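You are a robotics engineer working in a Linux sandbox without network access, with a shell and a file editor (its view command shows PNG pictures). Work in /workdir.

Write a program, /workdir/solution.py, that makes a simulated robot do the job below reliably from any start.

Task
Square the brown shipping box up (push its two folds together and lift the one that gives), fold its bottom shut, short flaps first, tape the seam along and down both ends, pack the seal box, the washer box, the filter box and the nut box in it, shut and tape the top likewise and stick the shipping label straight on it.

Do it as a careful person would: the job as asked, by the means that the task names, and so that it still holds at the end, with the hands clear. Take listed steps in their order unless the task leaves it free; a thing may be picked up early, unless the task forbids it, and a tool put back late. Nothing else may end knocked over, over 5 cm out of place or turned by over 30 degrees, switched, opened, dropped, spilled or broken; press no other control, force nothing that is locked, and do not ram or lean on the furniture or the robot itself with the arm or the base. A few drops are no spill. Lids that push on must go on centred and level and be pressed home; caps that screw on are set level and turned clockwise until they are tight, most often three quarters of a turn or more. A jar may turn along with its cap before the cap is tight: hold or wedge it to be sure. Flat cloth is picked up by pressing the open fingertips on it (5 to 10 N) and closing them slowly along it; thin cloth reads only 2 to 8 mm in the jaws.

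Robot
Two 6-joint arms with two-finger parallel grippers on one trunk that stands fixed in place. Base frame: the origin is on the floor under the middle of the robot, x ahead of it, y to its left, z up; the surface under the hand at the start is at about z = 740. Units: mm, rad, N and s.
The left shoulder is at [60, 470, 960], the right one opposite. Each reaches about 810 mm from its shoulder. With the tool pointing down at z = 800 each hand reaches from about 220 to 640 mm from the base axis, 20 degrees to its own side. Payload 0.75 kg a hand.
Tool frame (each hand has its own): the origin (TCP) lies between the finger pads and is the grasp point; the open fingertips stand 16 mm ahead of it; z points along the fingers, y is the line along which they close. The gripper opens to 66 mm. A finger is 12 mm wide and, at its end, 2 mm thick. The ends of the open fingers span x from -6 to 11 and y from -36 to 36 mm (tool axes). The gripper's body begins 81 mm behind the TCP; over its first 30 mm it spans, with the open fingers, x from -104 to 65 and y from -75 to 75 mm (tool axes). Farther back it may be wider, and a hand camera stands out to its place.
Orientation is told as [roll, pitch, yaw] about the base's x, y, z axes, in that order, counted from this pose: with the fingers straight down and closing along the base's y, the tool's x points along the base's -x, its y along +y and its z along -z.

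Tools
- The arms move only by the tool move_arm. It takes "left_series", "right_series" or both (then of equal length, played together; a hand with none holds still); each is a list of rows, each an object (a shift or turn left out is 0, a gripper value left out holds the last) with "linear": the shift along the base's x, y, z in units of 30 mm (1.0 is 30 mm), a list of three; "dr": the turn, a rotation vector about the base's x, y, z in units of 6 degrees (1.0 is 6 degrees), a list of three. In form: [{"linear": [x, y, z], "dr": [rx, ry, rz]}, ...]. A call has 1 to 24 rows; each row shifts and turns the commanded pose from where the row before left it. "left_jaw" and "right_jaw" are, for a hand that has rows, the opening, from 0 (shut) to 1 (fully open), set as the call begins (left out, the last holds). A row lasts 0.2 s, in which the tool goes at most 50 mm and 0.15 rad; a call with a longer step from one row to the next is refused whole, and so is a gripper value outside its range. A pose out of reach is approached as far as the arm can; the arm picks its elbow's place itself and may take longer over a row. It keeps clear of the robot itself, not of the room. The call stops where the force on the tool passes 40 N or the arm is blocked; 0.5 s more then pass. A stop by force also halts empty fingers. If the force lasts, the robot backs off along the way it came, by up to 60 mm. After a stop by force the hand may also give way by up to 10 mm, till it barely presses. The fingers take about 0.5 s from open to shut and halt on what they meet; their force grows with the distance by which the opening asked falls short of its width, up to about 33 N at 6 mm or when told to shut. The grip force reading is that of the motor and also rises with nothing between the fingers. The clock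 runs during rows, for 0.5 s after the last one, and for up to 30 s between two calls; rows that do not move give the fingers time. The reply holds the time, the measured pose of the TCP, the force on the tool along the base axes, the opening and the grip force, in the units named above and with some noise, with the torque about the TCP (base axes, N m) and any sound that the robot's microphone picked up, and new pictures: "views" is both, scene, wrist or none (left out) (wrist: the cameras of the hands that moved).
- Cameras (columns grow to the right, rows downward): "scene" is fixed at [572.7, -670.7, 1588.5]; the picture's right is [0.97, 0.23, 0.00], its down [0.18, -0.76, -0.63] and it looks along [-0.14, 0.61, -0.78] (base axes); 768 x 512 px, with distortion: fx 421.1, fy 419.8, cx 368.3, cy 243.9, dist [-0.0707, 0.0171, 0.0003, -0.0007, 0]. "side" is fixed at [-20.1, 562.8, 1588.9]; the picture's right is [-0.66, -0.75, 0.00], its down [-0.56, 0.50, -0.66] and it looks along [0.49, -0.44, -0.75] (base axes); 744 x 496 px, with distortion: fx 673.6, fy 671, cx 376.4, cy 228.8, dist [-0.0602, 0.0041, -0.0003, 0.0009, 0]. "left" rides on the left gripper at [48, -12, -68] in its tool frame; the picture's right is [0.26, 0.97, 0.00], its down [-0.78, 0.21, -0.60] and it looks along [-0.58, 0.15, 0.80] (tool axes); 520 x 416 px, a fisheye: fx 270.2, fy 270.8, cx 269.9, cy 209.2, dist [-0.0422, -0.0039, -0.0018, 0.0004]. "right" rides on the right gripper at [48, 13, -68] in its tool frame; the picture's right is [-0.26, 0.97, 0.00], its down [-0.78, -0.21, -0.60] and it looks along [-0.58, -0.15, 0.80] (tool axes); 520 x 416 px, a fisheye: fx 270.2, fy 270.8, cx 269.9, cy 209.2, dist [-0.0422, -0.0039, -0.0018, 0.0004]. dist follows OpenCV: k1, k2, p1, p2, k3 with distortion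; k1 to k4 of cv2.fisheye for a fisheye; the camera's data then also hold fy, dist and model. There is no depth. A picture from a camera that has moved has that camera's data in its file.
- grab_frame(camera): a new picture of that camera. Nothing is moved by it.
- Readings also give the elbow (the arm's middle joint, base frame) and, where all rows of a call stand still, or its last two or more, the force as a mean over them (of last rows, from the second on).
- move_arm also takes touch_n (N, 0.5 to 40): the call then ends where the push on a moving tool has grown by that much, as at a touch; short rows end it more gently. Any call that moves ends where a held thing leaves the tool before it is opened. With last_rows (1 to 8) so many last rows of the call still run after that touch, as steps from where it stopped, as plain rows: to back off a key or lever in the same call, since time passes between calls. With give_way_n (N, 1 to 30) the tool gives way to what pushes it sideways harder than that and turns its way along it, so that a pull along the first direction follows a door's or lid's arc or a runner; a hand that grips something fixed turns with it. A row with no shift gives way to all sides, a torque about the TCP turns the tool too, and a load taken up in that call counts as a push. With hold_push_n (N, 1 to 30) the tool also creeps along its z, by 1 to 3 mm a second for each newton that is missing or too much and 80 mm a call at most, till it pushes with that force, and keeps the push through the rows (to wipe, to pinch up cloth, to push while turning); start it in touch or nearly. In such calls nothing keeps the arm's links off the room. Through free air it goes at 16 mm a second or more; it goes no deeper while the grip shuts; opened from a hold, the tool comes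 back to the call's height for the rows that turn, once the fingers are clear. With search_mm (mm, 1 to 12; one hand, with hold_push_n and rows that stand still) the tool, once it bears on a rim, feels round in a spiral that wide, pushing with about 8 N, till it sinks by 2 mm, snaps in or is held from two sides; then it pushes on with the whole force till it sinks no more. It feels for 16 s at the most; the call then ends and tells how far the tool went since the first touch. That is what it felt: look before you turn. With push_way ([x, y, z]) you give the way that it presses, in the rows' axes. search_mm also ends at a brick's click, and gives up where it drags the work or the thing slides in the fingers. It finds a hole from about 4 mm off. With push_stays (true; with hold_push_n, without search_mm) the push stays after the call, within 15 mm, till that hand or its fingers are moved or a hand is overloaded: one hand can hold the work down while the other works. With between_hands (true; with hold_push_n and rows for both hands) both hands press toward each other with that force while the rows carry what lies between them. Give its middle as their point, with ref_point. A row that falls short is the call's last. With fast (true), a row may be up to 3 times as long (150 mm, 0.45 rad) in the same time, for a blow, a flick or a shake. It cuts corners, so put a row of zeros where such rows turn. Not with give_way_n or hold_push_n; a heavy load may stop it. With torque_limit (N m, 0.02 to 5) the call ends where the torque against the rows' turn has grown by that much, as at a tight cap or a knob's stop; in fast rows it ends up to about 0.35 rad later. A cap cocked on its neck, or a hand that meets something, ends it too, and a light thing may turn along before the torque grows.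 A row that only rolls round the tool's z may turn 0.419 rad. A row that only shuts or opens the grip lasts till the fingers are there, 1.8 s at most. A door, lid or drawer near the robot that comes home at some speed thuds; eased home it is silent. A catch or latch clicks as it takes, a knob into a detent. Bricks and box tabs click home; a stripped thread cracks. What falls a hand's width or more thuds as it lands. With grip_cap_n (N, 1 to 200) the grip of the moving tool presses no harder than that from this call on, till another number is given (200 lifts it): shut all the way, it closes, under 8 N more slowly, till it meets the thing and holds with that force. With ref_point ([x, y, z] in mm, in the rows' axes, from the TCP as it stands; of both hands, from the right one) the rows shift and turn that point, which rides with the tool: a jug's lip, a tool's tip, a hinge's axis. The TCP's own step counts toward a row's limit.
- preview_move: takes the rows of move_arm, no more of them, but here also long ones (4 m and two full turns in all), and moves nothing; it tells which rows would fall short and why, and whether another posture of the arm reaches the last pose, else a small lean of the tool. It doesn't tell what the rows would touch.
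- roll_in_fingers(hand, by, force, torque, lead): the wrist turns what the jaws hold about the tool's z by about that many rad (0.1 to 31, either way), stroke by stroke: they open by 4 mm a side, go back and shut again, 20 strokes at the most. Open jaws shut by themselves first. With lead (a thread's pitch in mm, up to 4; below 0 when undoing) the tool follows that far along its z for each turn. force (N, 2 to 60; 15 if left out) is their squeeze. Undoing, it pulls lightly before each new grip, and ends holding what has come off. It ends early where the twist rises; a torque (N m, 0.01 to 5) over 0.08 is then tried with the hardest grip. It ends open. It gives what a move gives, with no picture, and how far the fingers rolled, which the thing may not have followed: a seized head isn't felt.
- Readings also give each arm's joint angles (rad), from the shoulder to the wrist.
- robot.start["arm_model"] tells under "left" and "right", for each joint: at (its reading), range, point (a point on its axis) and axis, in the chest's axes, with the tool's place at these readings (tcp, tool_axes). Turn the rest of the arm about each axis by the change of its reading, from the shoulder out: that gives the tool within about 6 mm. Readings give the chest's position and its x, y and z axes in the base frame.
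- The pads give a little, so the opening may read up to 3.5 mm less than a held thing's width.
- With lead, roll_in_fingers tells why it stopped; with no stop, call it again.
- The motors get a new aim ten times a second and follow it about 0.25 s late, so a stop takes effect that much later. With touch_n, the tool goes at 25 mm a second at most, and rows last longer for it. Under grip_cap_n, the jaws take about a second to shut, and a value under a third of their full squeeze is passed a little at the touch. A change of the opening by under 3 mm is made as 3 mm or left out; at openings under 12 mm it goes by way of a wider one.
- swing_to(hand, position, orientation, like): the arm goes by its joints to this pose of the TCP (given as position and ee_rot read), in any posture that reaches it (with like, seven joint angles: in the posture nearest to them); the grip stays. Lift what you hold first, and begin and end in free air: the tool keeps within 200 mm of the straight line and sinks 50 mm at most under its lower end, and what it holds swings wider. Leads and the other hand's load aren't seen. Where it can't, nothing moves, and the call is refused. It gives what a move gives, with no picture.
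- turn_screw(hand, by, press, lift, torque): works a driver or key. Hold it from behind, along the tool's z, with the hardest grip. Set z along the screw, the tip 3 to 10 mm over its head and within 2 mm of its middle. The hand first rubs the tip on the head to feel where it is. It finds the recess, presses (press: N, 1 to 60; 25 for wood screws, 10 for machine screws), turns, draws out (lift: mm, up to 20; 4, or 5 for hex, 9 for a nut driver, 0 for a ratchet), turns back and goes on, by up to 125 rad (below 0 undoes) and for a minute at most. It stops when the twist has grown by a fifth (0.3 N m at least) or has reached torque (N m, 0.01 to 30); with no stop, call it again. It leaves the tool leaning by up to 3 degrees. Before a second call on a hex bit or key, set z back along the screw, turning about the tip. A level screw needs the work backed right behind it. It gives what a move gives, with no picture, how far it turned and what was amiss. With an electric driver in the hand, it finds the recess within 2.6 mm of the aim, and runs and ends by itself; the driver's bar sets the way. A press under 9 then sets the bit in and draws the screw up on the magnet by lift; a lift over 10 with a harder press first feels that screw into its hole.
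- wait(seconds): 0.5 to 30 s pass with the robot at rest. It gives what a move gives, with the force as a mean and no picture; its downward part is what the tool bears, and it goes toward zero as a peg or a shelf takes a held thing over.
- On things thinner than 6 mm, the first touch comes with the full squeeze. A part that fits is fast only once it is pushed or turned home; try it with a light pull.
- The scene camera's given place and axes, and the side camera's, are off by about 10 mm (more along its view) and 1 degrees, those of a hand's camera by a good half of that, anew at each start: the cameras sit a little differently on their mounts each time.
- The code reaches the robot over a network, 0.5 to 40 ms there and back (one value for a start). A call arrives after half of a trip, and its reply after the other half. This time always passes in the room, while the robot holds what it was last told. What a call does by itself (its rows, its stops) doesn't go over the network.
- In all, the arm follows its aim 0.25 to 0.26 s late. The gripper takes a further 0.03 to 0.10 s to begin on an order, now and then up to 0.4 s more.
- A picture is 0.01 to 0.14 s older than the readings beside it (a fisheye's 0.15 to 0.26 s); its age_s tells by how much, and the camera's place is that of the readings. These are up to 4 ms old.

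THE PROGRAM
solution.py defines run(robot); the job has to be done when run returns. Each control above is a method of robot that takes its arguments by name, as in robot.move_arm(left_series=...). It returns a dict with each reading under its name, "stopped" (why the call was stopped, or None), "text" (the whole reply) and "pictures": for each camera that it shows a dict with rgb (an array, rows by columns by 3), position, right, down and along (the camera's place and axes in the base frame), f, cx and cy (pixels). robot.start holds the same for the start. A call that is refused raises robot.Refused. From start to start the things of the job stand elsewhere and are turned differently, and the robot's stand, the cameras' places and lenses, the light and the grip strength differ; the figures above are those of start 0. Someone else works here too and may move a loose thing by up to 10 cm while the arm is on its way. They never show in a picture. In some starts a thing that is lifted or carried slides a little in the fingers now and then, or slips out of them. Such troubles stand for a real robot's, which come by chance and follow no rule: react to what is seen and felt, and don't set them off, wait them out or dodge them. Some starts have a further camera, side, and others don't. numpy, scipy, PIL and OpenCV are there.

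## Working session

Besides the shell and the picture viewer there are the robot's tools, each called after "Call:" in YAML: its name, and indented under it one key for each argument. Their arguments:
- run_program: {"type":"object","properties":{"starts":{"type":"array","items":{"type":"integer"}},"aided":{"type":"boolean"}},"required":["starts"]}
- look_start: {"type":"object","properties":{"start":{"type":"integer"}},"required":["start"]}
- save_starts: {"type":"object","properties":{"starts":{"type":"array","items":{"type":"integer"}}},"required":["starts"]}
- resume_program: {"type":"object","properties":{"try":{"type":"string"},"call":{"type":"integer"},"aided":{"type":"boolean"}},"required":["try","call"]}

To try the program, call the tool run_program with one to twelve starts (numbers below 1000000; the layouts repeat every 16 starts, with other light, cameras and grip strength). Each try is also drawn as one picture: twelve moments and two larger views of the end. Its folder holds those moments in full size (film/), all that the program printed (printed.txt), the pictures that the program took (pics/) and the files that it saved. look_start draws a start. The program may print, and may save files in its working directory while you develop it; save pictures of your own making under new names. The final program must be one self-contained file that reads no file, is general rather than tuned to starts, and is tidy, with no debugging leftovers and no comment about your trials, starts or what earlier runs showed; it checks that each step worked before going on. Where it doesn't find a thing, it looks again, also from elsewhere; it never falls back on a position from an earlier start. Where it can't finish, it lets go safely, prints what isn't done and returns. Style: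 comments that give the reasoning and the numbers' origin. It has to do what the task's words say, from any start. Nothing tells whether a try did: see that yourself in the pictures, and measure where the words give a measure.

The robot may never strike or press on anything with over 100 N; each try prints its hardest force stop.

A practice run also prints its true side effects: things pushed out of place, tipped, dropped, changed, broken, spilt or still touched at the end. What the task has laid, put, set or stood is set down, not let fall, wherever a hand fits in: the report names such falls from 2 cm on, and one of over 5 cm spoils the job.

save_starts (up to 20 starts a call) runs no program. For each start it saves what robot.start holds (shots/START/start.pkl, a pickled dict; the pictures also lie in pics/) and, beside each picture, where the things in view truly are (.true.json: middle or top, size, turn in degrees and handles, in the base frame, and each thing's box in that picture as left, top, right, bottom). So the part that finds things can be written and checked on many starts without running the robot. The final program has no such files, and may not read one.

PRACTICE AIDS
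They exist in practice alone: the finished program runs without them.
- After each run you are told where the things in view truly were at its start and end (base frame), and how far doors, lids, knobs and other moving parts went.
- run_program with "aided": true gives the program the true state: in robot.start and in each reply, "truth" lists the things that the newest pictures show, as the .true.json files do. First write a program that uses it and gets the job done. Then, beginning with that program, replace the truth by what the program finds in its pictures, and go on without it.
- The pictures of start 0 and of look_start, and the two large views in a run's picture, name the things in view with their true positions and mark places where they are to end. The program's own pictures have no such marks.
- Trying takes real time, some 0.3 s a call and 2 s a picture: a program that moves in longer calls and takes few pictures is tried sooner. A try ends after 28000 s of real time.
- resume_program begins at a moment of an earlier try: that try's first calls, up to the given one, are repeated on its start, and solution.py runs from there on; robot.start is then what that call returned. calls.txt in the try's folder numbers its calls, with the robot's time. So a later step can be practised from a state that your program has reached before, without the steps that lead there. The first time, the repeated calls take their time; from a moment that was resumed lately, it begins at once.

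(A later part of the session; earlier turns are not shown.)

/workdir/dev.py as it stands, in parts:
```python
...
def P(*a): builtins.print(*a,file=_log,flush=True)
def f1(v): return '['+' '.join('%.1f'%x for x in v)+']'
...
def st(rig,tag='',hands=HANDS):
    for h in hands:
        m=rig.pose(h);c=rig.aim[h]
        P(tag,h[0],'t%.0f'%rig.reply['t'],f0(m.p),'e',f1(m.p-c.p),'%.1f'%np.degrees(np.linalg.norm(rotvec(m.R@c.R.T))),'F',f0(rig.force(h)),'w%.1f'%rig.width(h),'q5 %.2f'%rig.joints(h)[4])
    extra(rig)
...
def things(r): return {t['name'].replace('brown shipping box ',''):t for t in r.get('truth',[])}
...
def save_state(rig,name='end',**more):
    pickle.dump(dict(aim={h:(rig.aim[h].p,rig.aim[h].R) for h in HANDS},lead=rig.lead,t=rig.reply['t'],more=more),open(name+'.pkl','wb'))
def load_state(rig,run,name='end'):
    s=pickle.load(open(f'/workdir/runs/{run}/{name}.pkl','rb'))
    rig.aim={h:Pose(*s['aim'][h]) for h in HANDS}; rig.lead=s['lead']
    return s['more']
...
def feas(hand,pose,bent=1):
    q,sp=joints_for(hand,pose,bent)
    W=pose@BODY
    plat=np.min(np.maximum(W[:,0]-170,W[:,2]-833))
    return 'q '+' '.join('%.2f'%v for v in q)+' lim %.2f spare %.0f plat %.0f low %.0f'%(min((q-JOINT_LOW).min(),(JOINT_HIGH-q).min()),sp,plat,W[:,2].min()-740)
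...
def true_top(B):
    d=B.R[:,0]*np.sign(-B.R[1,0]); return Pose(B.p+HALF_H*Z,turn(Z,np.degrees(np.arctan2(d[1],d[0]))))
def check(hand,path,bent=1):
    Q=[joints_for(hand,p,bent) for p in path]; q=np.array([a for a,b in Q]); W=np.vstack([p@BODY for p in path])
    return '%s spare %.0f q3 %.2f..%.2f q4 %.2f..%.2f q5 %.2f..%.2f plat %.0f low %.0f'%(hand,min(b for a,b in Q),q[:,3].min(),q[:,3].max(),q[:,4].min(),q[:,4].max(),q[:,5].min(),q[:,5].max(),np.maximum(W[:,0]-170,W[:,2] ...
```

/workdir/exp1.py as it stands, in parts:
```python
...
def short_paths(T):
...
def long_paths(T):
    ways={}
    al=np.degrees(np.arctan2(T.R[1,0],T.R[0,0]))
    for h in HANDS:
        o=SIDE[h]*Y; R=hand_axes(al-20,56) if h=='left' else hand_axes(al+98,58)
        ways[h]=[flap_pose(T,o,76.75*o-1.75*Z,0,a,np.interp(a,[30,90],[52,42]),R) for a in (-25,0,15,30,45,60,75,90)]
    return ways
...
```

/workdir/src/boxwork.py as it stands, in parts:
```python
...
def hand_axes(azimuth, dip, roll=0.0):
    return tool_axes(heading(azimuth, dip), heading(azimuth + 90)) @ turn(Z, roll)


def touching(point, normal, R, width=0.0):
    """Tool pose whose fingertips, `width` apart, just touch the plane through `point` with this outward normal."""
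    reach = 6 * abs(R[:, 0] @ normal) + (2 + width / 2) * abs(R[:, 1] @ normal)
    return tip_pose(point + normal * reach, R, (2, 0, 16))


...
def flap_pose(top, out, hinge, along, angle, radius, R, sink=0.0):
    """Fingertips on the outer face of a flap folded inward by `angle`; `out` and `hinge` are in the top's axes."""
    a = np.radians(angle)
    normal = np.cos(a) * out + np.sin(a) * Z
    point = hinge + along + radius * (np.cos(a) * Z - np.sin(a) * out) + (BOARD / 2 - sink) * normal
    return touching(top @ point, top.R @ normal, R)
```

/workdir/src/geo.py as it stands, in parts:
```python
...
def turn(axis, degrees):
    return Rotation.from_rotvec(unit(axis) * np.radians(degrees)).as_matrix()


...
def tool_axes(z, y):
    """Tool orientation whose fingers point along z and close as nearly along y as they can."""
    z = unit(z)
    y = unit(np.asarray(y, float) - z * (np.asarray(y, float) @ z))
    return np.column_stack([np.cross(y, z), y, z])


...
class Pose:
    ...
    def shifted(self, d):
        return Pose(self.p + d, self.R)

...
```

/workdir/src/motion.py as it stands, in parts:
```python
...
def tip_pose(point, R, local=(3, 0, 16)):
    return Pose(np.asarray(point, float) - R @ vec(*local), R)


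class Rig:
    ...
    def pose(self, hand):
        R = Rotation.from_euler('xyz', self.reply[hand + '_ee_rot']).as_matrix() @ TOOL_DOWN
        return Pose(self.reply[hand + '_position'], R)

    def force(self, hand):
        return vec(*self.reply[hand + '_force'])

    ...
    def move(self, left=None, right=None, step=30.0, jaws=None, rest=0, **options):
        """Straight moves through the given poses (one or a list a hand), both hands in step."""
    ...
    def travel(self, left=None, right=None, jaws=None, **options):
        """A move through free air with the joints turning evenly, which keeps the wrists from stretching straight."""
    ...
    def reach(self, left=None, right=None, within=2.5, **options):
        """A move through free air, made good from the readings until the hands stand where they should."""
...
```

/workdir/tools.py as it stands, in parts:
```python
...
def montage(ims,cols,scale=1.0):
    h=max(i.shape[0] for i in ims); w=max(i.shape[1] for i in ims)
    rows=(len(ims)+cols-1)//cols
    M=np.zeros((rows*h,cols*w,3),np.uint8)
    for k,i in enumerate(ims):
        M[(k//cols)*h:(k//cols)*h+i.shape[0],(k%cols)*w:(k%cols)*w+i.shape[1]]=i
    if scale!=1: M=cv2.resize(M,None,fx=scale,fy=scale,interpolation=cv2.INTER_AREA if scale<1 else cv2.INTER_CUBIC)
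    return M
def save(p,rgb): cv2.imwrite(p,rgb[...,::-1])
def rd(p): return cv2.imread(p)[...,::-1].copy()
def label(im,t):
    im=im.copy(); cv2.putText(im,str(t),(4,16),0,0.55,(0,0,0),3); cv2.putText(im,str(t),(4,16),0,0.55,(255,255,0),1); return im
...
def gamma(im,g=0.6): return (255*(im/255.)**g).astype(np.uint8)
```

View /workdir/runs/023_start4/film.png

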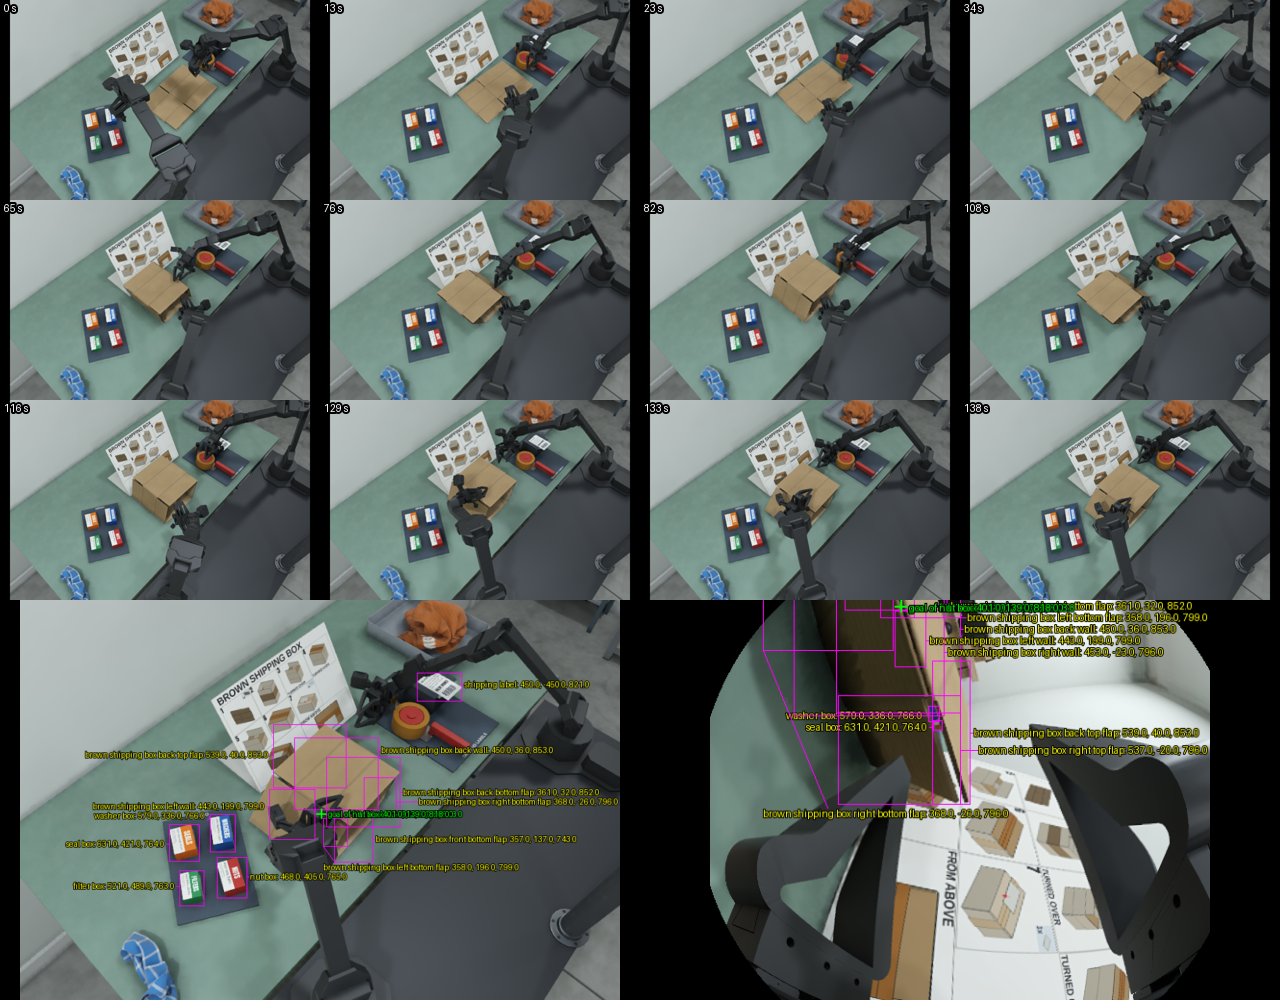

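```bash
cd /workdir && cat >> exp1.py <<'E'
E
cat > exp2.py <<'E'
from exp1 import *
def pinch_local(lean=35,along=20,depth=35,flip=1):
    a=np.radians(lean)
    return Pose([along,76.75,-127+depth],tool_axes(vec(-np.sin(a),0,np.cos(a)),-flip*Y))
def standup_boxes(B,clear=12,n=10):
    yaw0=np.degrees(np.arctan2(B.R[1,0],B.R[0,0]))
    boxes=[B]
    for s in np.linspace(0,1,n):
        R=turn(Z,s*(SPOT_YAW+180-yaw0))@B.R@turn(X,90*s)
        z=TABLE+clear+127*abs(R[2,2])+78.5*abs(R[2,1])
        p=B.p[:2]+(SPOT-B.p[:2])*min(1,1.5*s); boxes.append(Pose([p[0],p[1],z],R))
    boxes.append(boxes[-1].shifted(-clear*Z))
    return boxes
if __name__=='__main__':
  for y in (-20,50,130):
    B=Pose([470,y,818.5],np.column_stack([Y,Z,X]))
    for lean in (25,35,45):
      for flip in (1,-1):
        G=pinch_local(lean,flip=flip)
        print(y,lean,flip,check('left',[B@G@Pose([0,0,-70])]+[b@G for b in standup_boxes(B)]))
E
./py exp2.py
```

```text
-20 25 1 left spare 54 q3 -2.26..0.10 q4 0.81..1.30 q5 -3.01..3.12 plat 32 low 820
-20 25 -1 left spare 54 q3 -2.26..0.10 q4 0.81..1.30 q5 -0.23..1.19 plat 32 low 820
-20 35 1 left spare 88 q3 -2.52..0.18 q4 0.60..1.27 q5 -3.11..3.05 plat 32 low 820
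-20 35 -1 left spare 88 q3 -2.52..0.18 q4 0.60..1.27 q5 -0.31..1.33 plat 32 low 820
-20 45 1 left spare 119 q3 -2.81..0.36 q4 0.36..1.27 q5 -3.02..3.06 plat 32 low 820
-20 45 -1 left spare 119 q3 -2.81..0.36 q4 0.36..1.27 q5 -0.49..1.46 plat 32 low 820
50 25 1 left spare 54 q3 -2.37..0.10 q4 0.77..1.39 q5 -2.98..3.12 plat 32 low 820
50 25 -1 left spare 54 q3 -2.37..0.10 q4 0.77..1.39 q5 -0.23..1.34 plat 32 low 820
50 35 1 left spare 88 q3 -2.65..0.18 q4 0.56..1.40 q5 -3.11..3.05 plat 32 low 820
50 35 -1 left spare 88 q3 -2.65..0.18 q4 0.56..1.40 q5 -0.31..1.46 plat 32 low 820
50 45 1 left spare 119 q3 -2.94..0.36 q4 0.33..1.42 q5 -3.01..3.06 plat 32 low 820
50 45 -1 left spare 119 q3 -2.94..0.36 q4 0.33..1.42 q5 -0.49..1.53 plat 32 low 820
130 25 1 left spare 54 q3 -2.52..0.10 q4 0.72..1.52 q5 -2.95..3.13 plat 32 low 820
130 25 -1 left spare 54 q3 -2.52..0.10 q4 0.72..1.52 q5 -0.23..1.52 plat 32 low 820
130 35 1 left spare 88 q3 -2.82..0.18 q4 0.52..1.58 q5 -3.10..3.05 plat 32 low 820
130 35 -1 left spare 88 q3 -2.82..0.18 q4 0.52..1.58 q5 -0.31..1.58 plat 32 low 820
130 45 1 left spare 119 q3 -3.14..0.36 q4 0.30..1.62 q5 -3.00..3.06 plat 32 low 820
130 45 -1 left spare 119 q3 -3.14..0.36 q4 0.30..1.62 q5 -0.49..1.60 plat 32 low 820
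```

```bash
cd /workdir && cat >> dev.py <<'E'
def true_box(rig,look=True):
    """box pose from the truth, shear taken out"""
    if look:
        rig.robot.grab_frame(camera='side'); rig.robot.grab_frame(camera='scene'); rig.reply=rig.robot.wait(seconds=0.5)
    T=things(rig.reply); T['front wall']=T.get('brown shipping box')
    th=np.radians(T['left wall']['now'] if T.get('left wall') else 180-T['back wall']['now'] if T.get('back wall') else 90)
    w=vec(-np.cos(th),np.sin(th),0); nl=vec(np.sin(th),np.cos(th),0)
    ctr={'front':-76.75*w,'back':76.75*w,'left':111.75*X,'right':-111.75*X}; out={'front':-Y,'back':Y,'left':nl,'right':-nl}
    m={k+' wall':c for k,c in ctr.items()}
    for k,h in {'front':51,'back':51,'left':47,'right':47}.items():
        for e,s in (('top',1),('bottom',-1)):
            t=T.get(f'{k} {e} flap')
            if t:
                a=np.radians(t['now']); m[f'{k} {e} flap']=ctr[k]+s*h*Z+38*(np.cos(a)*s*Z-np.sin(a)*out[k])
    ks=[k for k in m if T.get(k)]
    A=np.array([m[k] for k in ks],float); Bp=np.array([T[k]['centre'] for k in ks],float)
    R=Rotation.align_vectors(Bp-Bp.mean(0),A-A.mean(0))[0].as_matrix()
    B=Pose(Bp.mean(0)-R@A.mean(0),R); B.shear=np.degrees(th)
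    P('   truebox',f1(B.p),'L',np.round(R[:,0],2).tolist(),'az %.1f'%np.degrees(np.arctan2(R[1,0],R[0,0])),'H',np.round(R[:,2],2).tolist(),'n',len(ks),'res %.1f'%np.abs(B@A-Bp).max(),'sh %.0f'%B.shear,' '.join('%s=%.0f'%(k[0]+k.split()[1][0],T[k]['now']) for k in sorted(T,key=lambda k:(k.split()+[''])[1]+k) if k.endswith('flap') and abs(T[k]['now'])>.5))
    return B
E
cat > solution.py <<'E'
import sys
sys.path.insert(0,'/workdir')
from exp2 import *
def run(robot):
    rig=Rig(robot)
    B=true_box(rig)
    G=pinch_local(25,25,25,-1); G.p[0]-=153.5/2*np.cos(np.radians(B.shear))
    boxes=standup_boxes(B)
    rig.travel(left=(B@G@Pose([0,0,-70])).shifted(20*Z),jaws={'left':66})
    rig.reach(left=B@G@Pose([0,0,-60])); rig.reach(left=B@G,step=15); st(rig,'near',['left'])
    robot.grab_frame(camera='left')
    rig.move(jaws={'left':0},rest=4); st(rig,'grip',['left']); true_box(rig)
    rig.move(left=boxes[1]@G,step=10); st(rig,'lift',['left']); true_box(rig)
    rig.move(left=[b@G for b in boxes[2:6]],step=20); st(rig,'half',['left']); true_box(rig)
    rig.move(left=[b@G for b in boxes[6:-1]],step=20); st(rig,'up',['left']); true_box(rig)
    save_state(rig,'held')
    rig.move(left=boxes[-1]@G,step=8,rest=2); st(rig,'down',['left']); true_box(rig)
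    rig.move(jaws={'left':50},rest=3)
    rig.move(left=rig.aim['left']@Pose([0,0,-70]),step=20); st(rig,'off',['left'])
    B=true_box(rig)
    save_state(rig,'stood')
E
```

```text
(no output)
```

Call:
resume_program:
  try: "023_start4"
  call: 46
  aided: true

```text
start 4: the program ran to its end; ended at 143 s after 35 calls; force stops 0; side effects: none; picture: runs/024_start4/film.png
truly, at the start (base frame, mm): brown shipping box middle [410.0, 50.0, 742.0], turned -90.0 degrees; seal box middle [631.0, 421.0, 764.0], turned 150.0 degrees; brown shipping box inside top [365.0, 50.0, 818.0], turned -90.0 degrees; washer box middle [579.0, 336.0, 766.0], turned 145.0 degrees; filter box middle [521.0, 489.0, 763.0], turned 147.0 degrees; nut box middle [468.0, 405.0, 765.0], turned 151.0 degrees; shipping label middle [450.0, -450.0, 821.0], turned -90.0 degrees; brown shipping box back bottom flap middle [321.0, -100.0, 751.0], turned to 0.0 degrees (shut 90.0, open 0.0); brown shipping box back wall middle [410.0, -100.0, 751.0], turned to 178.0 degrees (shut 90.0, open 0.0); brown shipping box front bottom flap middle [321.0, 50.0, 742.0], turned to 0.0 degrees (shut 90.0, open 0.0); brown shipping box left bottom flap middle [325.0, 85.0, 748.0], turned to 0.0 degrees (shut 90.0, open 0.0); brown shipping box back top flap middle [499.0, -100.0, 751.0], turned to 0.0 degrees (shut 90.0, open 0.0); brown shipping box left wall middle [410.0, 85.0, 748.0], turned to 2.0 degrees (shut 90.0, open 0.0); brown shipping box front top flap middle [499.0, 50.0, 742.0], turned to 0.0 degrees (shut 90.0, open 0.0); brown shipping box left top flap middle [495.0, 85.0, 748.0], turned to 0.0 degrees (shut 90.0, open 0.0); red tape gun middle [410.0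, -315.0, 775.0], turned 0.0 degrees
truly, at the end (base frame, mm): brown shipping box middle [357.0, -57.0, 866.0], turned -55.0 degrees; seal box middle [631.0, 421.0, 764.0], turned 150.0 degrees; brown shipping box inside top [420.0, -12.0, 911.0], turned -55.0 degrees; washer box middle [579.0, 336.0, 766.0], turned 145.0 degrees; filter box middle [521.0, 489.0, 763.0], turned 147.0 degrees; nut box middle [468.0, 405.0, 765.0], turned 151.0 degrees; shipping label middle [450.0, -450.0, 821.0], turned -90.0 degrees; brown shipping box back bottom flap middle [494.0, 14.0, 955.0], turned to -0.5 degrees (shut 90.0, open 0.0); brown shipping box left bottom flap middle [361.0, 70.0, 951.0], turned to 0.1 degrees (shut 90.0, open 0.0); brown shipping box right bottom flap middle [490.0, -112.0, 951.0], turned to 1.3 degrees (shut 90.0, open 0.0); brown shipping box front bottom flap middle [357.0, -57.0, 955.0], turned to -0.0 degrees (shut 90.0, open 0.0); brown shipping box right wall middle [490.0, -113.0, 866.0], turned to 81.6 degrees (shut 90.0, open 0.0); brown shipping box back wall middle [494.0, 14.0, 866.0], turned to 98.4 degrees (shut 90.0, open 0.0); brown shipping box left wall middle [361.0, 70.0, 866.0], turned to 81.6 degrees (shut 90.0, open 0.0); brown shipping box right top flap middle [490.0, -113.0, 782.0], turned to -0.0 degrees (shut 90.0, open 0.0); red tape gun middle [410.0, -315.0, 775.0], turned 0.0 degrees
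truly, parts that move: brown shipping box back bottom flap turns from 90 (shut) to 0 (open) degrees: 0 at the start, -1.7 to 0.8 on the way, -0.5 at the end; brown shipping box back wall turns from 90 (shut) to 0 (open) degrees: 178 at the start, 95.3 to 178 on the way, 98.4 at the end; brown shipping box front bottom flap turns from 90 (shut) to 0 (open) degrees: 0 at the start, -0.1 to 0 on the way, -0 at the end; brown shipping box left bottom flap turns from 90 (shut) to 0 (open) degrees: 0 at the start, 0 to 0.1 on the way, 0.1 at the end; brown shipping box back top flap turns from 90 (shut) to 0 (open) degrees: 0 at the start, 0 to 0 on the way, 0 at the end; brown shipping box left wall turns from 90 (shut) to 0 (open) degrees: 2 at the start, 2 to 84.7 on the way, 81.6 at the end; brown shipping box front top flap turns from 90 (shut) to 0 (open) degrees: 0 at the start, 0 to 0 on the way, 0 at the end; brown shipping box left top flap turns from 90 (shut) to 0 (open) degrees: 0 at the start, 0 to 0 on the way, 0 at the end
```

```bash
cd /workdir && ./last
```

```text
== 024_start4  (81 calls)
   truebox [472.2 46.0 818.2] L [0.03, 1.0, -0.0] az 88.4 H [1.0, -0.03, 0.0] n 9 res 0.5 sh 84 bb=-1 rb=1
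near l t124 [370 66 897] e [0.0 0.0 0.0] 0.0 F [1 -5 -6] w65.8 q5 1.27
grip l t126 [370 67 896] e [0.5 1.2 -0.5] 0.1 F [1 -5 -1] w2.4 q5 1.27
   truebox [471.8 47.0 822.3] L [0.03, 1.0, -0.01] az 88.4 H [1.0, -0.03, -0.01] n 9 res 0.5 sh 83 bb=1 rb=1
lift l t128 [372 69 903] e [1.6 4.1 -4.1] 0.6 F [3 -5 -8] w2.4 q5 1.25
   truebox [473.0 51.1 828.4] L [0.01, 1.0, -0.01] az 89.5 H [1.0, -0.01, -0.02] n 9 res 0.8 sh 83 bb=1 rb=1
half l t131 [406 11 1013] e [1.1 -0.3 -5.2] 1.4 F [-4 9 -2] w2.4 q5 0.84
   truebox [438.5 2.5 890.3] L [-0.28, 0.96, 0.01] az 106.4 H [0.72, 0.22, -0.66] n 9 res 0.6 sh 84 rb=1
up l t135 [475 37 973] e [0.7 0.7 -8.0] 2.7 F [1 -2 2] w2.4 q5 1.13
   truebox [425.0 -19.9 872.6] L [-0.58, 0.81, 0.03] az 125.7 H [0.0, 0.04, -1.0] n 10 res 0.7 sh 84 bb=-2 rb=1
down l t137 [476 36 965] e [1.4 -0.8 -3.8] 2.0 F [7 -5 8] w2.4 q5 1.09
   truebox [425.1 -21.5 867.6] L [-0.58, 0.81, 0.01] az 125.4 H [-0.01, 0.01, -1.0] n 10 res 0.6 sh 82 rb=1
off l t142 [458 60 1024] e [0.5 -1.2 -8.7] 2.9 F [-0 -0 -4] w50.0 q5 1.23
   truebox [425.5 -21.6 866.1] L [-0.58, 0.82, -0.0] az 125.4 H [-0.0, -0.0, -1.0] n 9 res 0.8 sh 82 rb=1
```

```bash
cd /workdir && cat > solution.py <<'E'
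import sys
sys.path.insert(0,'/workdir')
from exp2 import *
def run(robot):
    rig=Rig(robot); load_state(rig,'024_start4','stood')
    B=true_box(rig); T=true_top(B)
    W=short_paths(T)
    rig.move(left=rig.aim['left'].shifted(vec(-20,30,25)),jaws={'left':0,'right':0})
    rig.move(left=W['left'][0].shifted(vec(0,0,85)))
    rig.travel(right=W['right'][0].shifted(vec(0,0,40)))
    rig.reach(**{h:W[h][0] for h in HANDS}); st(rig,'start'); true_box(rig)
    rig.move(**{h:W[h][1:5] for h in HANDS},step=15); st(rig,'45'); true_box(rig)
    rig.move(**{h:W[h][5:8] for h in HANDS},step=15); st(rig,'90'); true_box(rig)
    rig.move(**{h:W[h][8:] for h in HANDS},step=15); st(rig,'134'); true_box(rig)
    rig.reply=robot.wait(seconds=8)
    rig.move(**{h:W[h][:3:-1] for h in HANDS},step=20); 
    rig.move(**{h:rig.aim[h].shifted(50*Z) for h in HANDS}); st(rig,'out')
    B=true_box(rig)
    save_state(rig,'short')
    T=true_top(B); W=long_paths(T)
    rig.move(**{h:rig.aim[h].shifted((1030-rig.aim[h].p[2])*Z) for h in HANDS})
    rig.travel(**{h:W[h][0].shifted(60*Z) for h in HANDS})
    rig.reach(**{h:W[h][0] for h in HANDS}); st(rig,'start'); true_box(rig)
    rig.move(**{h:W[h][1:5] for h in HANDS},step=15); st(rig,'45'); true_box(rig)
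    rig.move(**{h:W[h][5:] for h in HANDS},step=15); st(rig,'90'); true_box(rig)
    save_state(rig,'long')
    rig.reply=robot.wait(seconds=8)
    rig.move(**{h:W[h][:1:-1] for h in HANDS},step=20); st(rig,'back'); true_box(rig)
    rig.reply=robot.wait(seconds=20); true_box(rig)
E
```

```text
(no output)
```

Call:
resume_program:
  try: "024_start4"
  call: 78
  aided: true

```text
start 4: the program ran to its end; ended at 217 s after 56 calls; force stops 0; side effects: none; picture: runs/025_start4/film.png
truly, at the start (base frame, mm): brown shipping box middle [410.0, 50.0, 742.0], turned -90.0 degrees; seal box middle [631.0, 421.0, 764.0], turned 150.0 degrees; brown shipping box inside top [365.0, 50.0, 818.0], turned -90.0 degrees; washer box middle [579.0, 336.0, 766.0], turned 145.0 degrees; filter box middle [521.0, 489.0, 763.0], turned 147.0 degrees; nut box middle [468.0, 405.0, 765.0], turned 151.0 degrees; shipping label middle [450.0, -450.0, 821.0], turned -90.0 degrees; brown shipping box back bottom flap middle [321.0, -100.0, 751.0], turned to 0.0 degrees (shut 90.0, open 0.0); brown shipping box back wall middle [410.0, -100.0, 751.0], turned to 178.0 degrees (shut 90.0, open 0.0); brown shipping box front bottom flap middle [321.0, 50.0, 742.0], turned to 0.0 degrees (shut 90.0, open 0.0); brown shipping box left bottom flap middle [325.0, 85.0, 748.0], turned to 0.0 degrees (shut 90.0, open 0.0); brown shipping box back top flap middle [499.0, -100.0, 751.0], turned to 0.0 degrees (shut 90.0, open 0.0); brown shipping box left wall middle [410.0, 85.0, 748.0], turned to 2.0 degrees (shut 90.0, open 0.0); brown shipping box front top flap middle [499.0, 50.0, 742.0], turned to 0.0 degrees (shut 90.0, open 0.0); brown shipping box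 left top flap middle [495.0, 85.0, 748.0], turned to 0.0 degrees (shut 90.0, open 0.0); red tape gun middle [410.0, -315.0, 775.0], turned 0.0 degrees
truly, at the end (base frame, mm): brown shipping box middle [311.0, -69.0, 866.0], turned -69.0 degrees; seal box middle [631.0, 421.0, 764.0], turned 150.0 degrees; brown shipping box inside top [383.0, -41.0, 911.0], turned -69.0 degrees; washer box middle [579.0, 336.0, 766.0], turned 145.0 degrees; filter box middle [521.0, 489.0, 763.0], turned 147.0 degrees; nut box middle [468.0, 405.0, 765.0], turned 151.0 degrees; shipping label middle [450.0, -450.0, 821.0], turned -90.0 degrees; brown shipping box back bottom flap middle [465.0, -68.0, 955.0], turned to -0.8 degrees (shut 90.0, open 0.0); brown shipping box right bottom flap middle [428.0, -172.0, 951.0], turned to 1.2 degrees (shut 90.0, open 0.0); brown shipping box left bottom flap middle [349.0, 36.0, 951.0], turned to 0.8 degrees (shut 90.0, open 0.0); brown shipping box front bottom flap middle [311.0, -69.0, 955.0], turned to -0.7 degrees (shut 90.0, open 0.0); brown shipping box back wall middle [465.0, -68.0, 866.0], turned to 111.4 degrees (shut 90.0, open 0.0); brown shipping box right wall middle [428.0, -173.0, 866.0], turned to 68.6 degrees (shut 90.0, open 0.0); brown shipping box left wall middle [349.0, 36.0, 866.0], turned to 68.6 degrees (shut 90.0, open 0.0); brown shipping box right top flap middle [428.0, -173.0, 782.0], turned to -0.3 degrees (shut 90.0, open 0.0); brown shipping box left top flap middle [349.0, 36.0, 782.0], turned to -0.0 degrees (shut 90.0, open 0.0)
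truly, parts that move: brown shipping box back bottom flap turns from 90 (shut) to 0 (open) degrees: 0 at the start, -1.7 to 0.8 on the way, -0.8 at the end; brown shipping box back wall turns from 90 (shut) to 0 (open) degrees: 178 at the start, 95.3 to 178 on the way, 111.4 at the end; brown shipping box front bottom flap turns from 90 (shut) to 0 (open) degrees: 0 at the start, -0.8 to 0 on the way, -0.7 at the end; brown shipping box left bottom flap turns from 90 (shut) to 0 (open) degrees: 0 at the start, 0 to 3.5 on the way, 0.8 at the end; brown shipping box back top flap turns from 90 (shut) to 0 (open) degrees: 0 at the start, 0 to 1.2 on the way, 1.2 at the end; brown shipping box left wall turns from 90 (shut) to 0 (open) degrees: 2 at the start, 2 to 84.7 on the way, 68.6 at the end; brown shipping box front top flap turns from 90 (shut) to 0 (open) degrees: 0 at the start, -0.7 to 0.5 on the way, -0.7 at the end; brown shipping box left top flap turns from 90 (shut) to 0 (open) degrees: 0 at the start, 0 to 0 on the way, -0 at the end
```

```bash
cd /workdir && ./last
```

```text
== 025_start4  (134 calls)
   truebox [425.5 -21.6 866.1] L [-0.58, 0.82, -0.0] az 125.4 H [-0.0, -0.0, -1.0] n 9 res 0.8 sh 82 rb=1
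start l t151 [339 100 971] e [0.0 0.0 0.0] 0.0 F [6 -8 1] w0.0 q5 0.61
start r t151 [510 -144 969] e [0.0 0.0 0.0] 0.0 F [14 6 -0] w0.0 q5 1.38
   truebox [425.5 -21.5 866.2] L [-0.58, 0.82, -0.0] az 125.4 H [-0.0, -0.0, -1.0] n 10 res 0.8 sh 82 rb=1
45 l t155 [377 48 964] e [-0.1 2.3 -3.9] 0.6 F [-5 10 -2] w0.0 q5 0.80
45 r t155 [474 -96 970] e [1.4 -4.6 3.9] 0.6 F [-12 -8 -2] w0.0 q5 1.36
   truebox [423.5 -22.6 866.2] L [-0.94, 0.33, 0.0] az 160.7 H [0.0, 0.0, -1.0] n 10 res 1.9 sh 42 bb=-1 fb=-1 lb=4 rb=4
90 l t157 [380 41 931] e [-1.5 1.2 -1.5] 0.5 F [-5 8 1] w0.0 q5 0.82
90 r t157 [470 -89 939] e [0.2 -4.1 6.1] 0.5 F [-13 -8 -1] w0.0 q5 1.48
   truebox [426.8 -21.6 866.2] L [-0.97, 0.24, 0.0] az 166.2 H [-0.0, 0.0, -1.0] n 10 res 2.0 sh 38 bb=-1 fb=-1 lb=3 rb=2
134 l t159 [373 52 914] e [-0.8 -0.1 0.8] 0.4 F [5 -4 1] w0.0 q5 0.74
134 r t159 [475 -91 932] e [-2.7 4.5 19.3] 2.1 F [1 1 14] w0.0 q5 1.49
   truebox [432.5 -14.0 868.0] L [-0.95, 0.31, 0.02] az 162.2 H [-0.01, 0.02, -1.0] n 10 res 2.0 sh 43 bb=-1 fb=-1 lb=1 rb=2
out l t172 [374 45 1011] e [-3.2 -0.8 -6.0] 0.8 F [-1 0 -5] w0.0 q5 0.95
out r t172 [477 -94 1017] e [4.2 -2.1 0.8] 0.4 F [-4 -3 -5] w0.0 q5 1.50
   truebox [424.6 -25.6 936.9] L [-0.98, 0.18, 0.03] az 169.4 H [-0.04, -0.05, -1.0] n 11 res 1.6 sh 44 bb=-1 fb=-1 lb=2 rb=1 ft=-1
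start l t178 [440 83 1048] e [0.0 0.0 0.0] 0.0 F [1 -0 4] w0.0 q5 0.94
start r t178 [403 -135 1049] e [0.0 0.0 0.0] 0.0 F [-2 -1 -5] w0.0 q5 1.17
   truebox [386.0 -65.2 866.2] L [-0.38, 0.93, -0.0] az 112.1 H [0.0, -0.0, -1.0] n 10 res 1.4 sh 65 bb=-1 fb=-1 lb=1 rb=1 bt=1
45 l t181 [424 21 1038] e [-2.1 -0.7 -2.2] 0.4 F [-6 10 -3] w0.0 q5 1.02
45 r t181 [416 -75 1038] e [-0.2 0.5 -1.7] 0.6 F [-8 -8 -3] w0.0 q5 1.15
   truebox [386.3 -65.2 866.2] L [-0.38, 0.93, 0.0] az 112.1 H [0.0, 0.0, -1.0] n 10 res 1.5 sh 65 bb=-1 fb=-1 lb=1 rb=1 bt=1
90 l t183 [422 12 1008] e [-2.6 -0.2 0.7] 0.4 F [3 -2 5] w0.0 q5 0.93
90 r t183 [418 -67 1006] e [0.1 -0.6 -1.0] 0.8 F [2 1 3] w0.0 q5 1.06
   truebox [388.1 -69.0 867.1] L [-0.38, 0.93, 0.0] az 112.3 H [-0.01, -0.0, -1.0] n 10 res 1.1 sh 68 bb=-1 fb=-1 lb=1 rb=1 bt=1
back l t194 [428 43 1048] e [-2.3 -1.3 -5.2] 0.6 F [7 -11 4] w0.0 q5 1.02
back r t194 [411 -100 1052] e [-0.6 -0.1 -2.9] 0.8 F [10 7 4] w0.0 q5 1.19
   truebox [388.3 -68.4 866.2] L [-0.36, 0.93, -0.0] az 110.9 H [0.0, -0.0, -1.0] n 10 res 1.2 sh 69 bb=-1 fb=-1 lb=1 rb=1
   truebox [388.3 -68.4 866.2] L [-0.36, 0.93, -0.0] az 110.9 H [0.0, -0.0, -1.0] n 10 res 1.2 sh 69 bb=-1 fb=-1 lb=1 rb=1
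```

```bash
cd /workdir && ls runs/025_start4/pics/*.png | tr '\n' ' '; cat > show.py <<'E'
import sys,glob,json
from tools import *
# usage: show.py run cam idxs(comma, negative ok) [crop x0,y0,x1,y1] [scale] [cols]
run=glob.glob('/workdir/runs/'+sys.argv[1]+'*')[0] if '_' not in sys.argv[1] else '/workdir/runs/'+sys.argv[1]
fs=sorted(glob.glob(run+'/pics/*_%s.png'%sys.argv[2]),key=lambda f:int(f.split('/')[-1].split('_')[0]))
idx=range(len(fs)) if sys.argv[3]=='all' else [int(i) for i in sys.argv[3].split(',')]
ims=[]
for i in idx:
    im=rd(fs[i])
    if len(sys.argv)>4 and sys.argv[4]!='-':
        x0,y0,x1,y1=map(int,sys.argv[4].split(',')); im=im[y0:y1,x0:x1]
    s=float(sys.argv[5]) if len(sys.argv)>5 else 1
    if s!=1: im=cv2.resize(im,None,fx=s,fy=s,interpolation=cv2.INTER_CUBIC if s>1 else cv2.INTER_AREA)
    ims.append(label(gamma(im,0.8),fs[i].split('/')[-1][:-4]))
cols=int(sys.argv[6]) if len(sys.argv)>6 else max(1,min(len(ims),1400//ims[0].shape[1]))
save('/workdir/tmp/v.png',montage(ims,cols))
E
./py show.py 025 side 1,2,3,4 250,50,550,300 2 2
```

```text
runs/025_start4/pics/098_side.png runs/025_start4/pics/099_scene.png runs/025_start4/pics/108_side.png runs/025_start4/pics/109_scene.png runs/025_start4/pics/112_side.png runs/025_start4/pics/113_scene.png runs/025_start4/pics/116_side.png runs/025_start4/pics/117_scene.png runs/025_start4/pics/120_side.png runs/025_start4/pics/121_scene.png runs/025_start4/pics/127_side.png runs/025_start4/pics/128_scene.png runs/025_start4/pics/136_side.png runs/025_start4/pics/137_scene.png runs/025_start4/pics/140_side.png runs/025_start4/pics/141_scene.png runs/025_start4/pics/144_side.png runs/025_start4/pics/145_scene.png runs/025_start4/pics/150_side.png runs/025_start4/pics/151_scene.png runs/025_start4/pics/155_side.png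 runs/025_start4/pics/156_scene.png 
```

View /workdir/tmp/v.png

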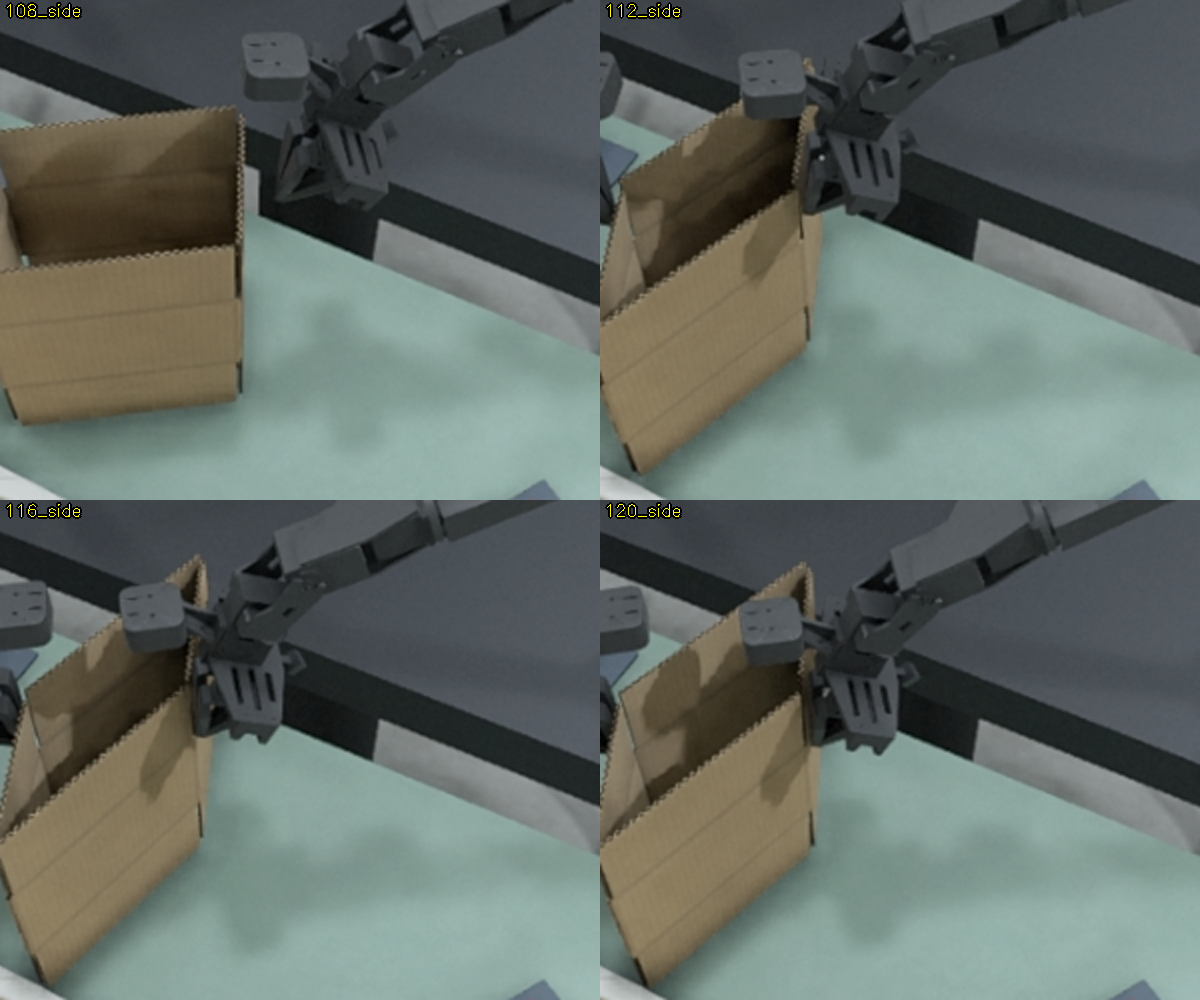

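```bash
cd /workdir && cat > solution.py <<'E'
import sys
sys.path.insert(0,'/workdir')
from exp2 import *
def run(robot):
    rig=Rig(robot); load_state(rig,'024_start4','stood')
    B=true_box(rig); T=true_top(B)
    al=np.degrees(np.arctan2(T.R[1,0],T.R[0,0]))
    def at(h,a):
        o=-SIDE[h]*X
        R=hand_axes(al,58) if h=='left' else hand_axes(al+160,50)
        return flap_pose(T,o,111.75*o-5.75*Z,0,a,52,R)
    def slip():
        B=true_box(rig,False); th=np.radians(B.shear); w=B.R@vec(-np.cos(th),np.sin(th),0); n=B.R@vec(np.sin(th),np.cos(th),0)
        P('      ',' '.join('%s along %.1f out %.1f z %.1f F%s'%(h[0],(d:=rig.pose(h)@vec(2,0,16)-B@vec(SIDE[h]*111.75,0,-47))@w,SIDE[h]*d@n,d[2],f1(rig.force(h))) for h in HANDS))
    rig.move(left=rig.aim['left'].shifted(vec(-20,30,25)),jaws={'left':0,'right':0})
    rig.move(left=at('left',-25).shifted(vec(0,0,85)))
    rig.travel(right=at('right',-25).shifted(vec(0,0,40)))
    rig.reach(**{h:at(h,-25) for h in HANDS}); save_state(rig,'near'); slip()
    for a in (-8,-4,0,3,6,9,12,16,20):
        rig.move(**{h:at(h,a) for h in HANDS},step=3); P(a); slip()
        if a in (6,12): rig.reply=robot.wait(seconds=5); slip()
E
```

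```text
(no output)
```

Call:
resume_program:
  try: "024_start4"
  call: 78
  aided: true

```text
start 4: the program ran to its end; ended at 171 s after 20 calls; force stops 0; side effects: ct carton left bottom is still touched; ct carton right bottom is still touched; picture: runs/026_start4/film.png
truly, at the start (base frame, mm): brown shipping box middle [410.0, 50.0, 742.0], turned -90.0 degrees; seal box middle [631.0, 421.0, 764.0], turned 150.0 degrees; brown shipping box inside top [365.0, 50.0, 818.0], turned -90.0 degrees; washer box middle [579.0, 336.0, 766.0], turned 145.0 degrees; filter box middle [521.0, 489.0, 763.0], turned 147.0 degrees; nut box middle [468.0, 405.0, 765.0], turned 151.0 degrees; shipping label middle [450.0, -450.0, 821.0], turned -90.0 degrees; brown shipping box back bottom flap middle [321.0, -100.0, 751.0], turned to 0.0 degrees (shut 90.0, open 0.0); brown shipping box back wall middle [410.0, -100.0, 751.0], turned to 178.0 degrees (shut 90.0, open 0.0); brown shipping box front bottom flap middle [321.0, 50.0, 742.0], turned to 0.0 degrees (shut 90.0, open 0.0); brown shipping box left bottom flap middle [325.0, 85.0, 748.0], turned to 0.0 degrees (shut 90.0, open 0.0); brown shipping box back top flap middle [499.0, -100.0, 751.0], turned to 0.0 degrees (shut 90.0, open 0.0); brown shipping box left wall middle [410.0, 85.0, 748.0], turned to 2.0 degrees (shut 90.0, open 0.0); brown shipping box front top flap middle [499.0, 50.0, 742.0], turned to 0.0 degrees (shut 90.0, open 0.0); brown shipping box left top flap middle [495.0, 85.0, 748.0], turned to 0.0 degrees (shut 90.0, open 0.0); red tape gun middle [410.0, -315.0, 775.0], turned 0.0 degrees
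truly, at the end (base frame, mm): brown shipping box middle [358.0, -58.0, 866.0], turned -35.0 degrees; seal box middle [631.0, 421.0, 764.0], turned 150.0 degrees; brown shipping box inside top [402.0, 5.0, 911.0], turned -35.0 degrees; washer box middle [579.0, 336.0, 766.0], turned 145.0 degrees; filter box middle [521.0, 489.0, 763.0], turned 147.0 degrees; nut box middle [468.0, 405.0, 765.0], turned 151.0 degrees; shipping label middle [450.0, -450.0, 821.0], turned -90.0 degrees; brown shipping box left bottom flap middle [336.0, 40.0, 951.0], turned to 4.3 degrees (shut 90.0, open 0.0); brown shipping box right bottom flap middle [515.0, -85.0, 951.0], turned to 4.7 degrees (shut 90.0, open 0.0); brown shipping box left wall middle [335.0, 42.0, 866.0], turned to 61.9 degrees (shut 90.0, open 0.0); brown shipping box right wall middle [517.0, -87.0, 866.0], turned to 61.9 degrees (shut 90.0, open 0.0); brown shipping box front bottom flap middle [358.0, -58.0, 955.0], turned to -0.0 degrees (shut 90.0, open 0.0); brown shipping box back bottom flap middle [494.0, 13.0, 955.0], turned to -0.5 degrees (shut 90.0, open 0.0); brown shipping box back wall middle [494.0, 13.0, 866.0], turned to 118.1 degrees (shut 90.0, open 0.0); brown shipping box left top flap middle [335.0, 42.0, 782.0], turned to -0.0 degrees (shut 90.0, open 0.0); brown shipping box right top flap middle [517.0, -87.0, 782.0], turned to -0.0 degrees (shut 90.0, open 0.0)
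truly, parts that move: brown shipping box back bottom flap turns from 90 (shut) to 0 (open) degrees: 0 at the start, -0.5 to 0 on the way, -0.5 at the end; brown shipping box back wall turns from 90 (shut) to 0 (open) degrees: 178 at the start, 98.4 to 178 on the way, 118.1 at the end; brown shipping box front bottom flap turns from 90 (shut) to 0 (open) degrees: 0 at the start, 0 to 0 on the way, -0 at the end; brown shipping box left bottom flap turns from 90 (shut) to 0 (open) degrees: 0 at the start, 0 to 4.5 on the way, 4.3 at the end; brown shipping box back top flap turns from 90 (shut) to 0 (open) degrees: 0 at the start, 0 to 0 on the way, 0 at the end; brown shipping box left wall turns from 90 (shut) to 0 (open) degrees: 2 at the start, 2 to 81.6 on the way, 61.9 at the end; brown shipping box front top flap turns from 90 (shut) to 0 (open) degrees: 0 at the start, 0 to 0.5 on the way, 0.5 at the end; brown shipping box left top flap turns from 90 (shut) to 0 (open) degrees: 0 at the start, 0 to 0 on the way, -0 at the end
```

```bash
cd /workdir && ./last | sed 's/truebox.*az/az/; s/H \[.*res//'
```

```text
== 026_start4  (98 calls)
   az 125.4  0.8 sh 82 rb=1
   az 125.4  0.8 sh 82 rb=1
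       l along -4.9 out 30.5 z 43.6 F[5.9 -6.5 1.2] r along 4.5 out 29.4 z 42.5 F[10.5 3.8 -1.5]
-8
   az 125.4  0.8 sh 82 rb=1
       l along -3.1 out 14.9 z 49.8 F[-5.0 7.4 -0.6] r along 1.9 out 15.5 z 52.4 F[10.8 4.5 -0.4]
-4
   az 125.4  0.8 sh 82 rb=1
       l along -3.0 out 10.2 z 49.7 F[-4.9 6.9 -1.7] r along 1.5 out 12.9 z 53.2 F[14.1 5.7 0.6]
0
   az 125.4  0.8 sh 82 rb=1
       l along -2.2 out 5.1 z 50.9 F[-5.3 6.9 -2.2] r along 0.7 out 7.9 z 53.4 F[13.6 5.6 0.0]
3
   az 125.5  0.9 sh 82 lb=1 rb=1
       l along -1.7 out 3.6 z 50.0 F[-4.4 7.1 -1.2] r along 0.8 out 5.7 z 53.6 F[13.7 5.2 0.6]
6
   az 125.8  0.8 sh 82 lb=2 rb=2
       l along -0.3 out 2.2 z 50.0 F[-5.0 7.9 -2.7] r along 0.9 out 5.4 z 54.5 F[12.7 4.6 -1.1]
   az 125.9  0.8 sh 82 lb=3 rb=2
       l along 0.4 out 2.1 z 50.1 F[-3.4 7.1 -0.2] r along 0.7 out 4.6 z 54.9 F[10.4 2.6 0.5]
9
   az 126.9  0.8 sh 81 lb=3 rb=3
       l along 3.2 out 1.5 z 49.1 F[-5.3 7.9 -1.4] r along -0.2 out 3.8 z 55.1 F[13.7 4.1 0.0]
12
   az 129.1  0.8 sh 80 lb=4 rb=5
       l along 9.5 out 0.5 z 49.0 F[-6.0 8.9 -2.2] r along -2.7 out 2.0 z 55.3 F[13.6 3.2 0.1]
   az 130.5  0.8 sh 78 lb=4 rb=5
       l along 13.4 out 0.2 z 49.6 F[-5.0 6.9 -0.6] r along -4.9 out 2.3 z 55.4 F[11.3 2.7 -0.5]
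16
   az 139.9  1.1 sh 68 lb=4 rb=5
       l along 29.7 out 0.5 z 48.9 F[-5.6 7.8 -2.0] r along -25.6 out 2.2 z 54.2 F[12.2 4.4 -0.2]
20
   az 144.8  1.0 sh 62 lb=4 rb=5
       l along 36.9 out 0.9 z 48.0 F[-4.6 7.9 -2.0] r along -36.8 out 2.6 z 54.4 F[9.3 2.0 -0.8]
```

```bash
cd /workdir && cat > solution.py <<'E'
import sys
sys.path.insert(0,'/workdir')
from exp2 import *
def run(robot):
    rig=Rig(robot); load_state(rig,'024_start4','stood')
    B=true_box(rig); T=true_top(B)
    def slip(loc):
        T_=things(rig.reply); o=_log_off(); B=true_box(rig,False); _log_on(o); th=np.radians(B.shear); w=B.R@vec(-np.cos(th),np.sin(th),0); n=B.R@vec(np.sin(th),np.cos(th),0)
        P('   z %.1f sh %.1f fl %.1f %.1f '%(B.p[2],B.shear,T_['left bottom flap']['now'],T_['right bottom flap']['now']),' '.join('%s along %.1f out %.1f z %.1f e%s'%(h[0],(d:=rig.pose(h)@loc-B@vec(SIDE[h]*111.75,0,-47))@w,SIDE[h]*d@n,d[2],f1(rig.pose(h).p-rig.aim[h].p)) for h in HANDS))
    import dev
    def _log_off(): o=dev._log; dev._log=open('/dev/null','w'); return o
    def _log_on(o): dev._log=o
    rig.move(left=rig.aim['left'].shifted(vec(-20,30,25)),jaws={'left':0,'right':0})
    first=True
    for name in ('closed58','closed20','pad'):
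        B=true_box(rig,False); T=true_top(B); al=np.degrees(np.arctan2(T.R[1,0],T.R[0,0]))
        def at(h,d):
            o=-SIDE[h]*X; az=al if h=='left' else al+170
            if name=='closed58': R=hand_axes(az,58); w=0
            if name=='closed20': R=hand_axes(az-(20 if h=='left' else 10),15); w=0
            if name=='pad':
                R=hand_axes(az,68,-90*SIDE[h]); s=np.sign(R[:,1]@(T.R@o))
                return tip_pose(T@((113.5-d)*o+52*Z),R,(2,s*25,16))
            return touching(T@((113.5-d)*o+46*Z),T.R@o,R)
        loc=vec(2,0,16)
        P(name,*[feas(h,at(h,0)) for h in HANDS])
        if first: rig.move(left=at('left',-25).shifted(vec(0,0,85))); first=False
        rig.travel(**{h:at(h,-25).shifted(70*Z) for h in HANDS},jaws={h:50 if name=='pad' else 0 for h in HANDS})
        rig.reach(**{h:at(h,-15) for h in HANDS}); slip(loc)
        rig.move(**{h:at(h,8) for h in HANDS},step=3); slip(loc)
        rig.move(**{h:at(h,8).shifted(12*Z) for h in HANDS},step=3); slip(loc)
        rig.reply=robot.wait(seconds=4); slip(loc)
        rig.move(**{h:at(h,8) for h in HANDS},step=3); slip(loc)
        rig.move(**{h:[at(h,-20),at(h,-25).shifted(70*Z)] for h in HANDS},step=15); slip(loc)
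E
```

```text
(no output)
```

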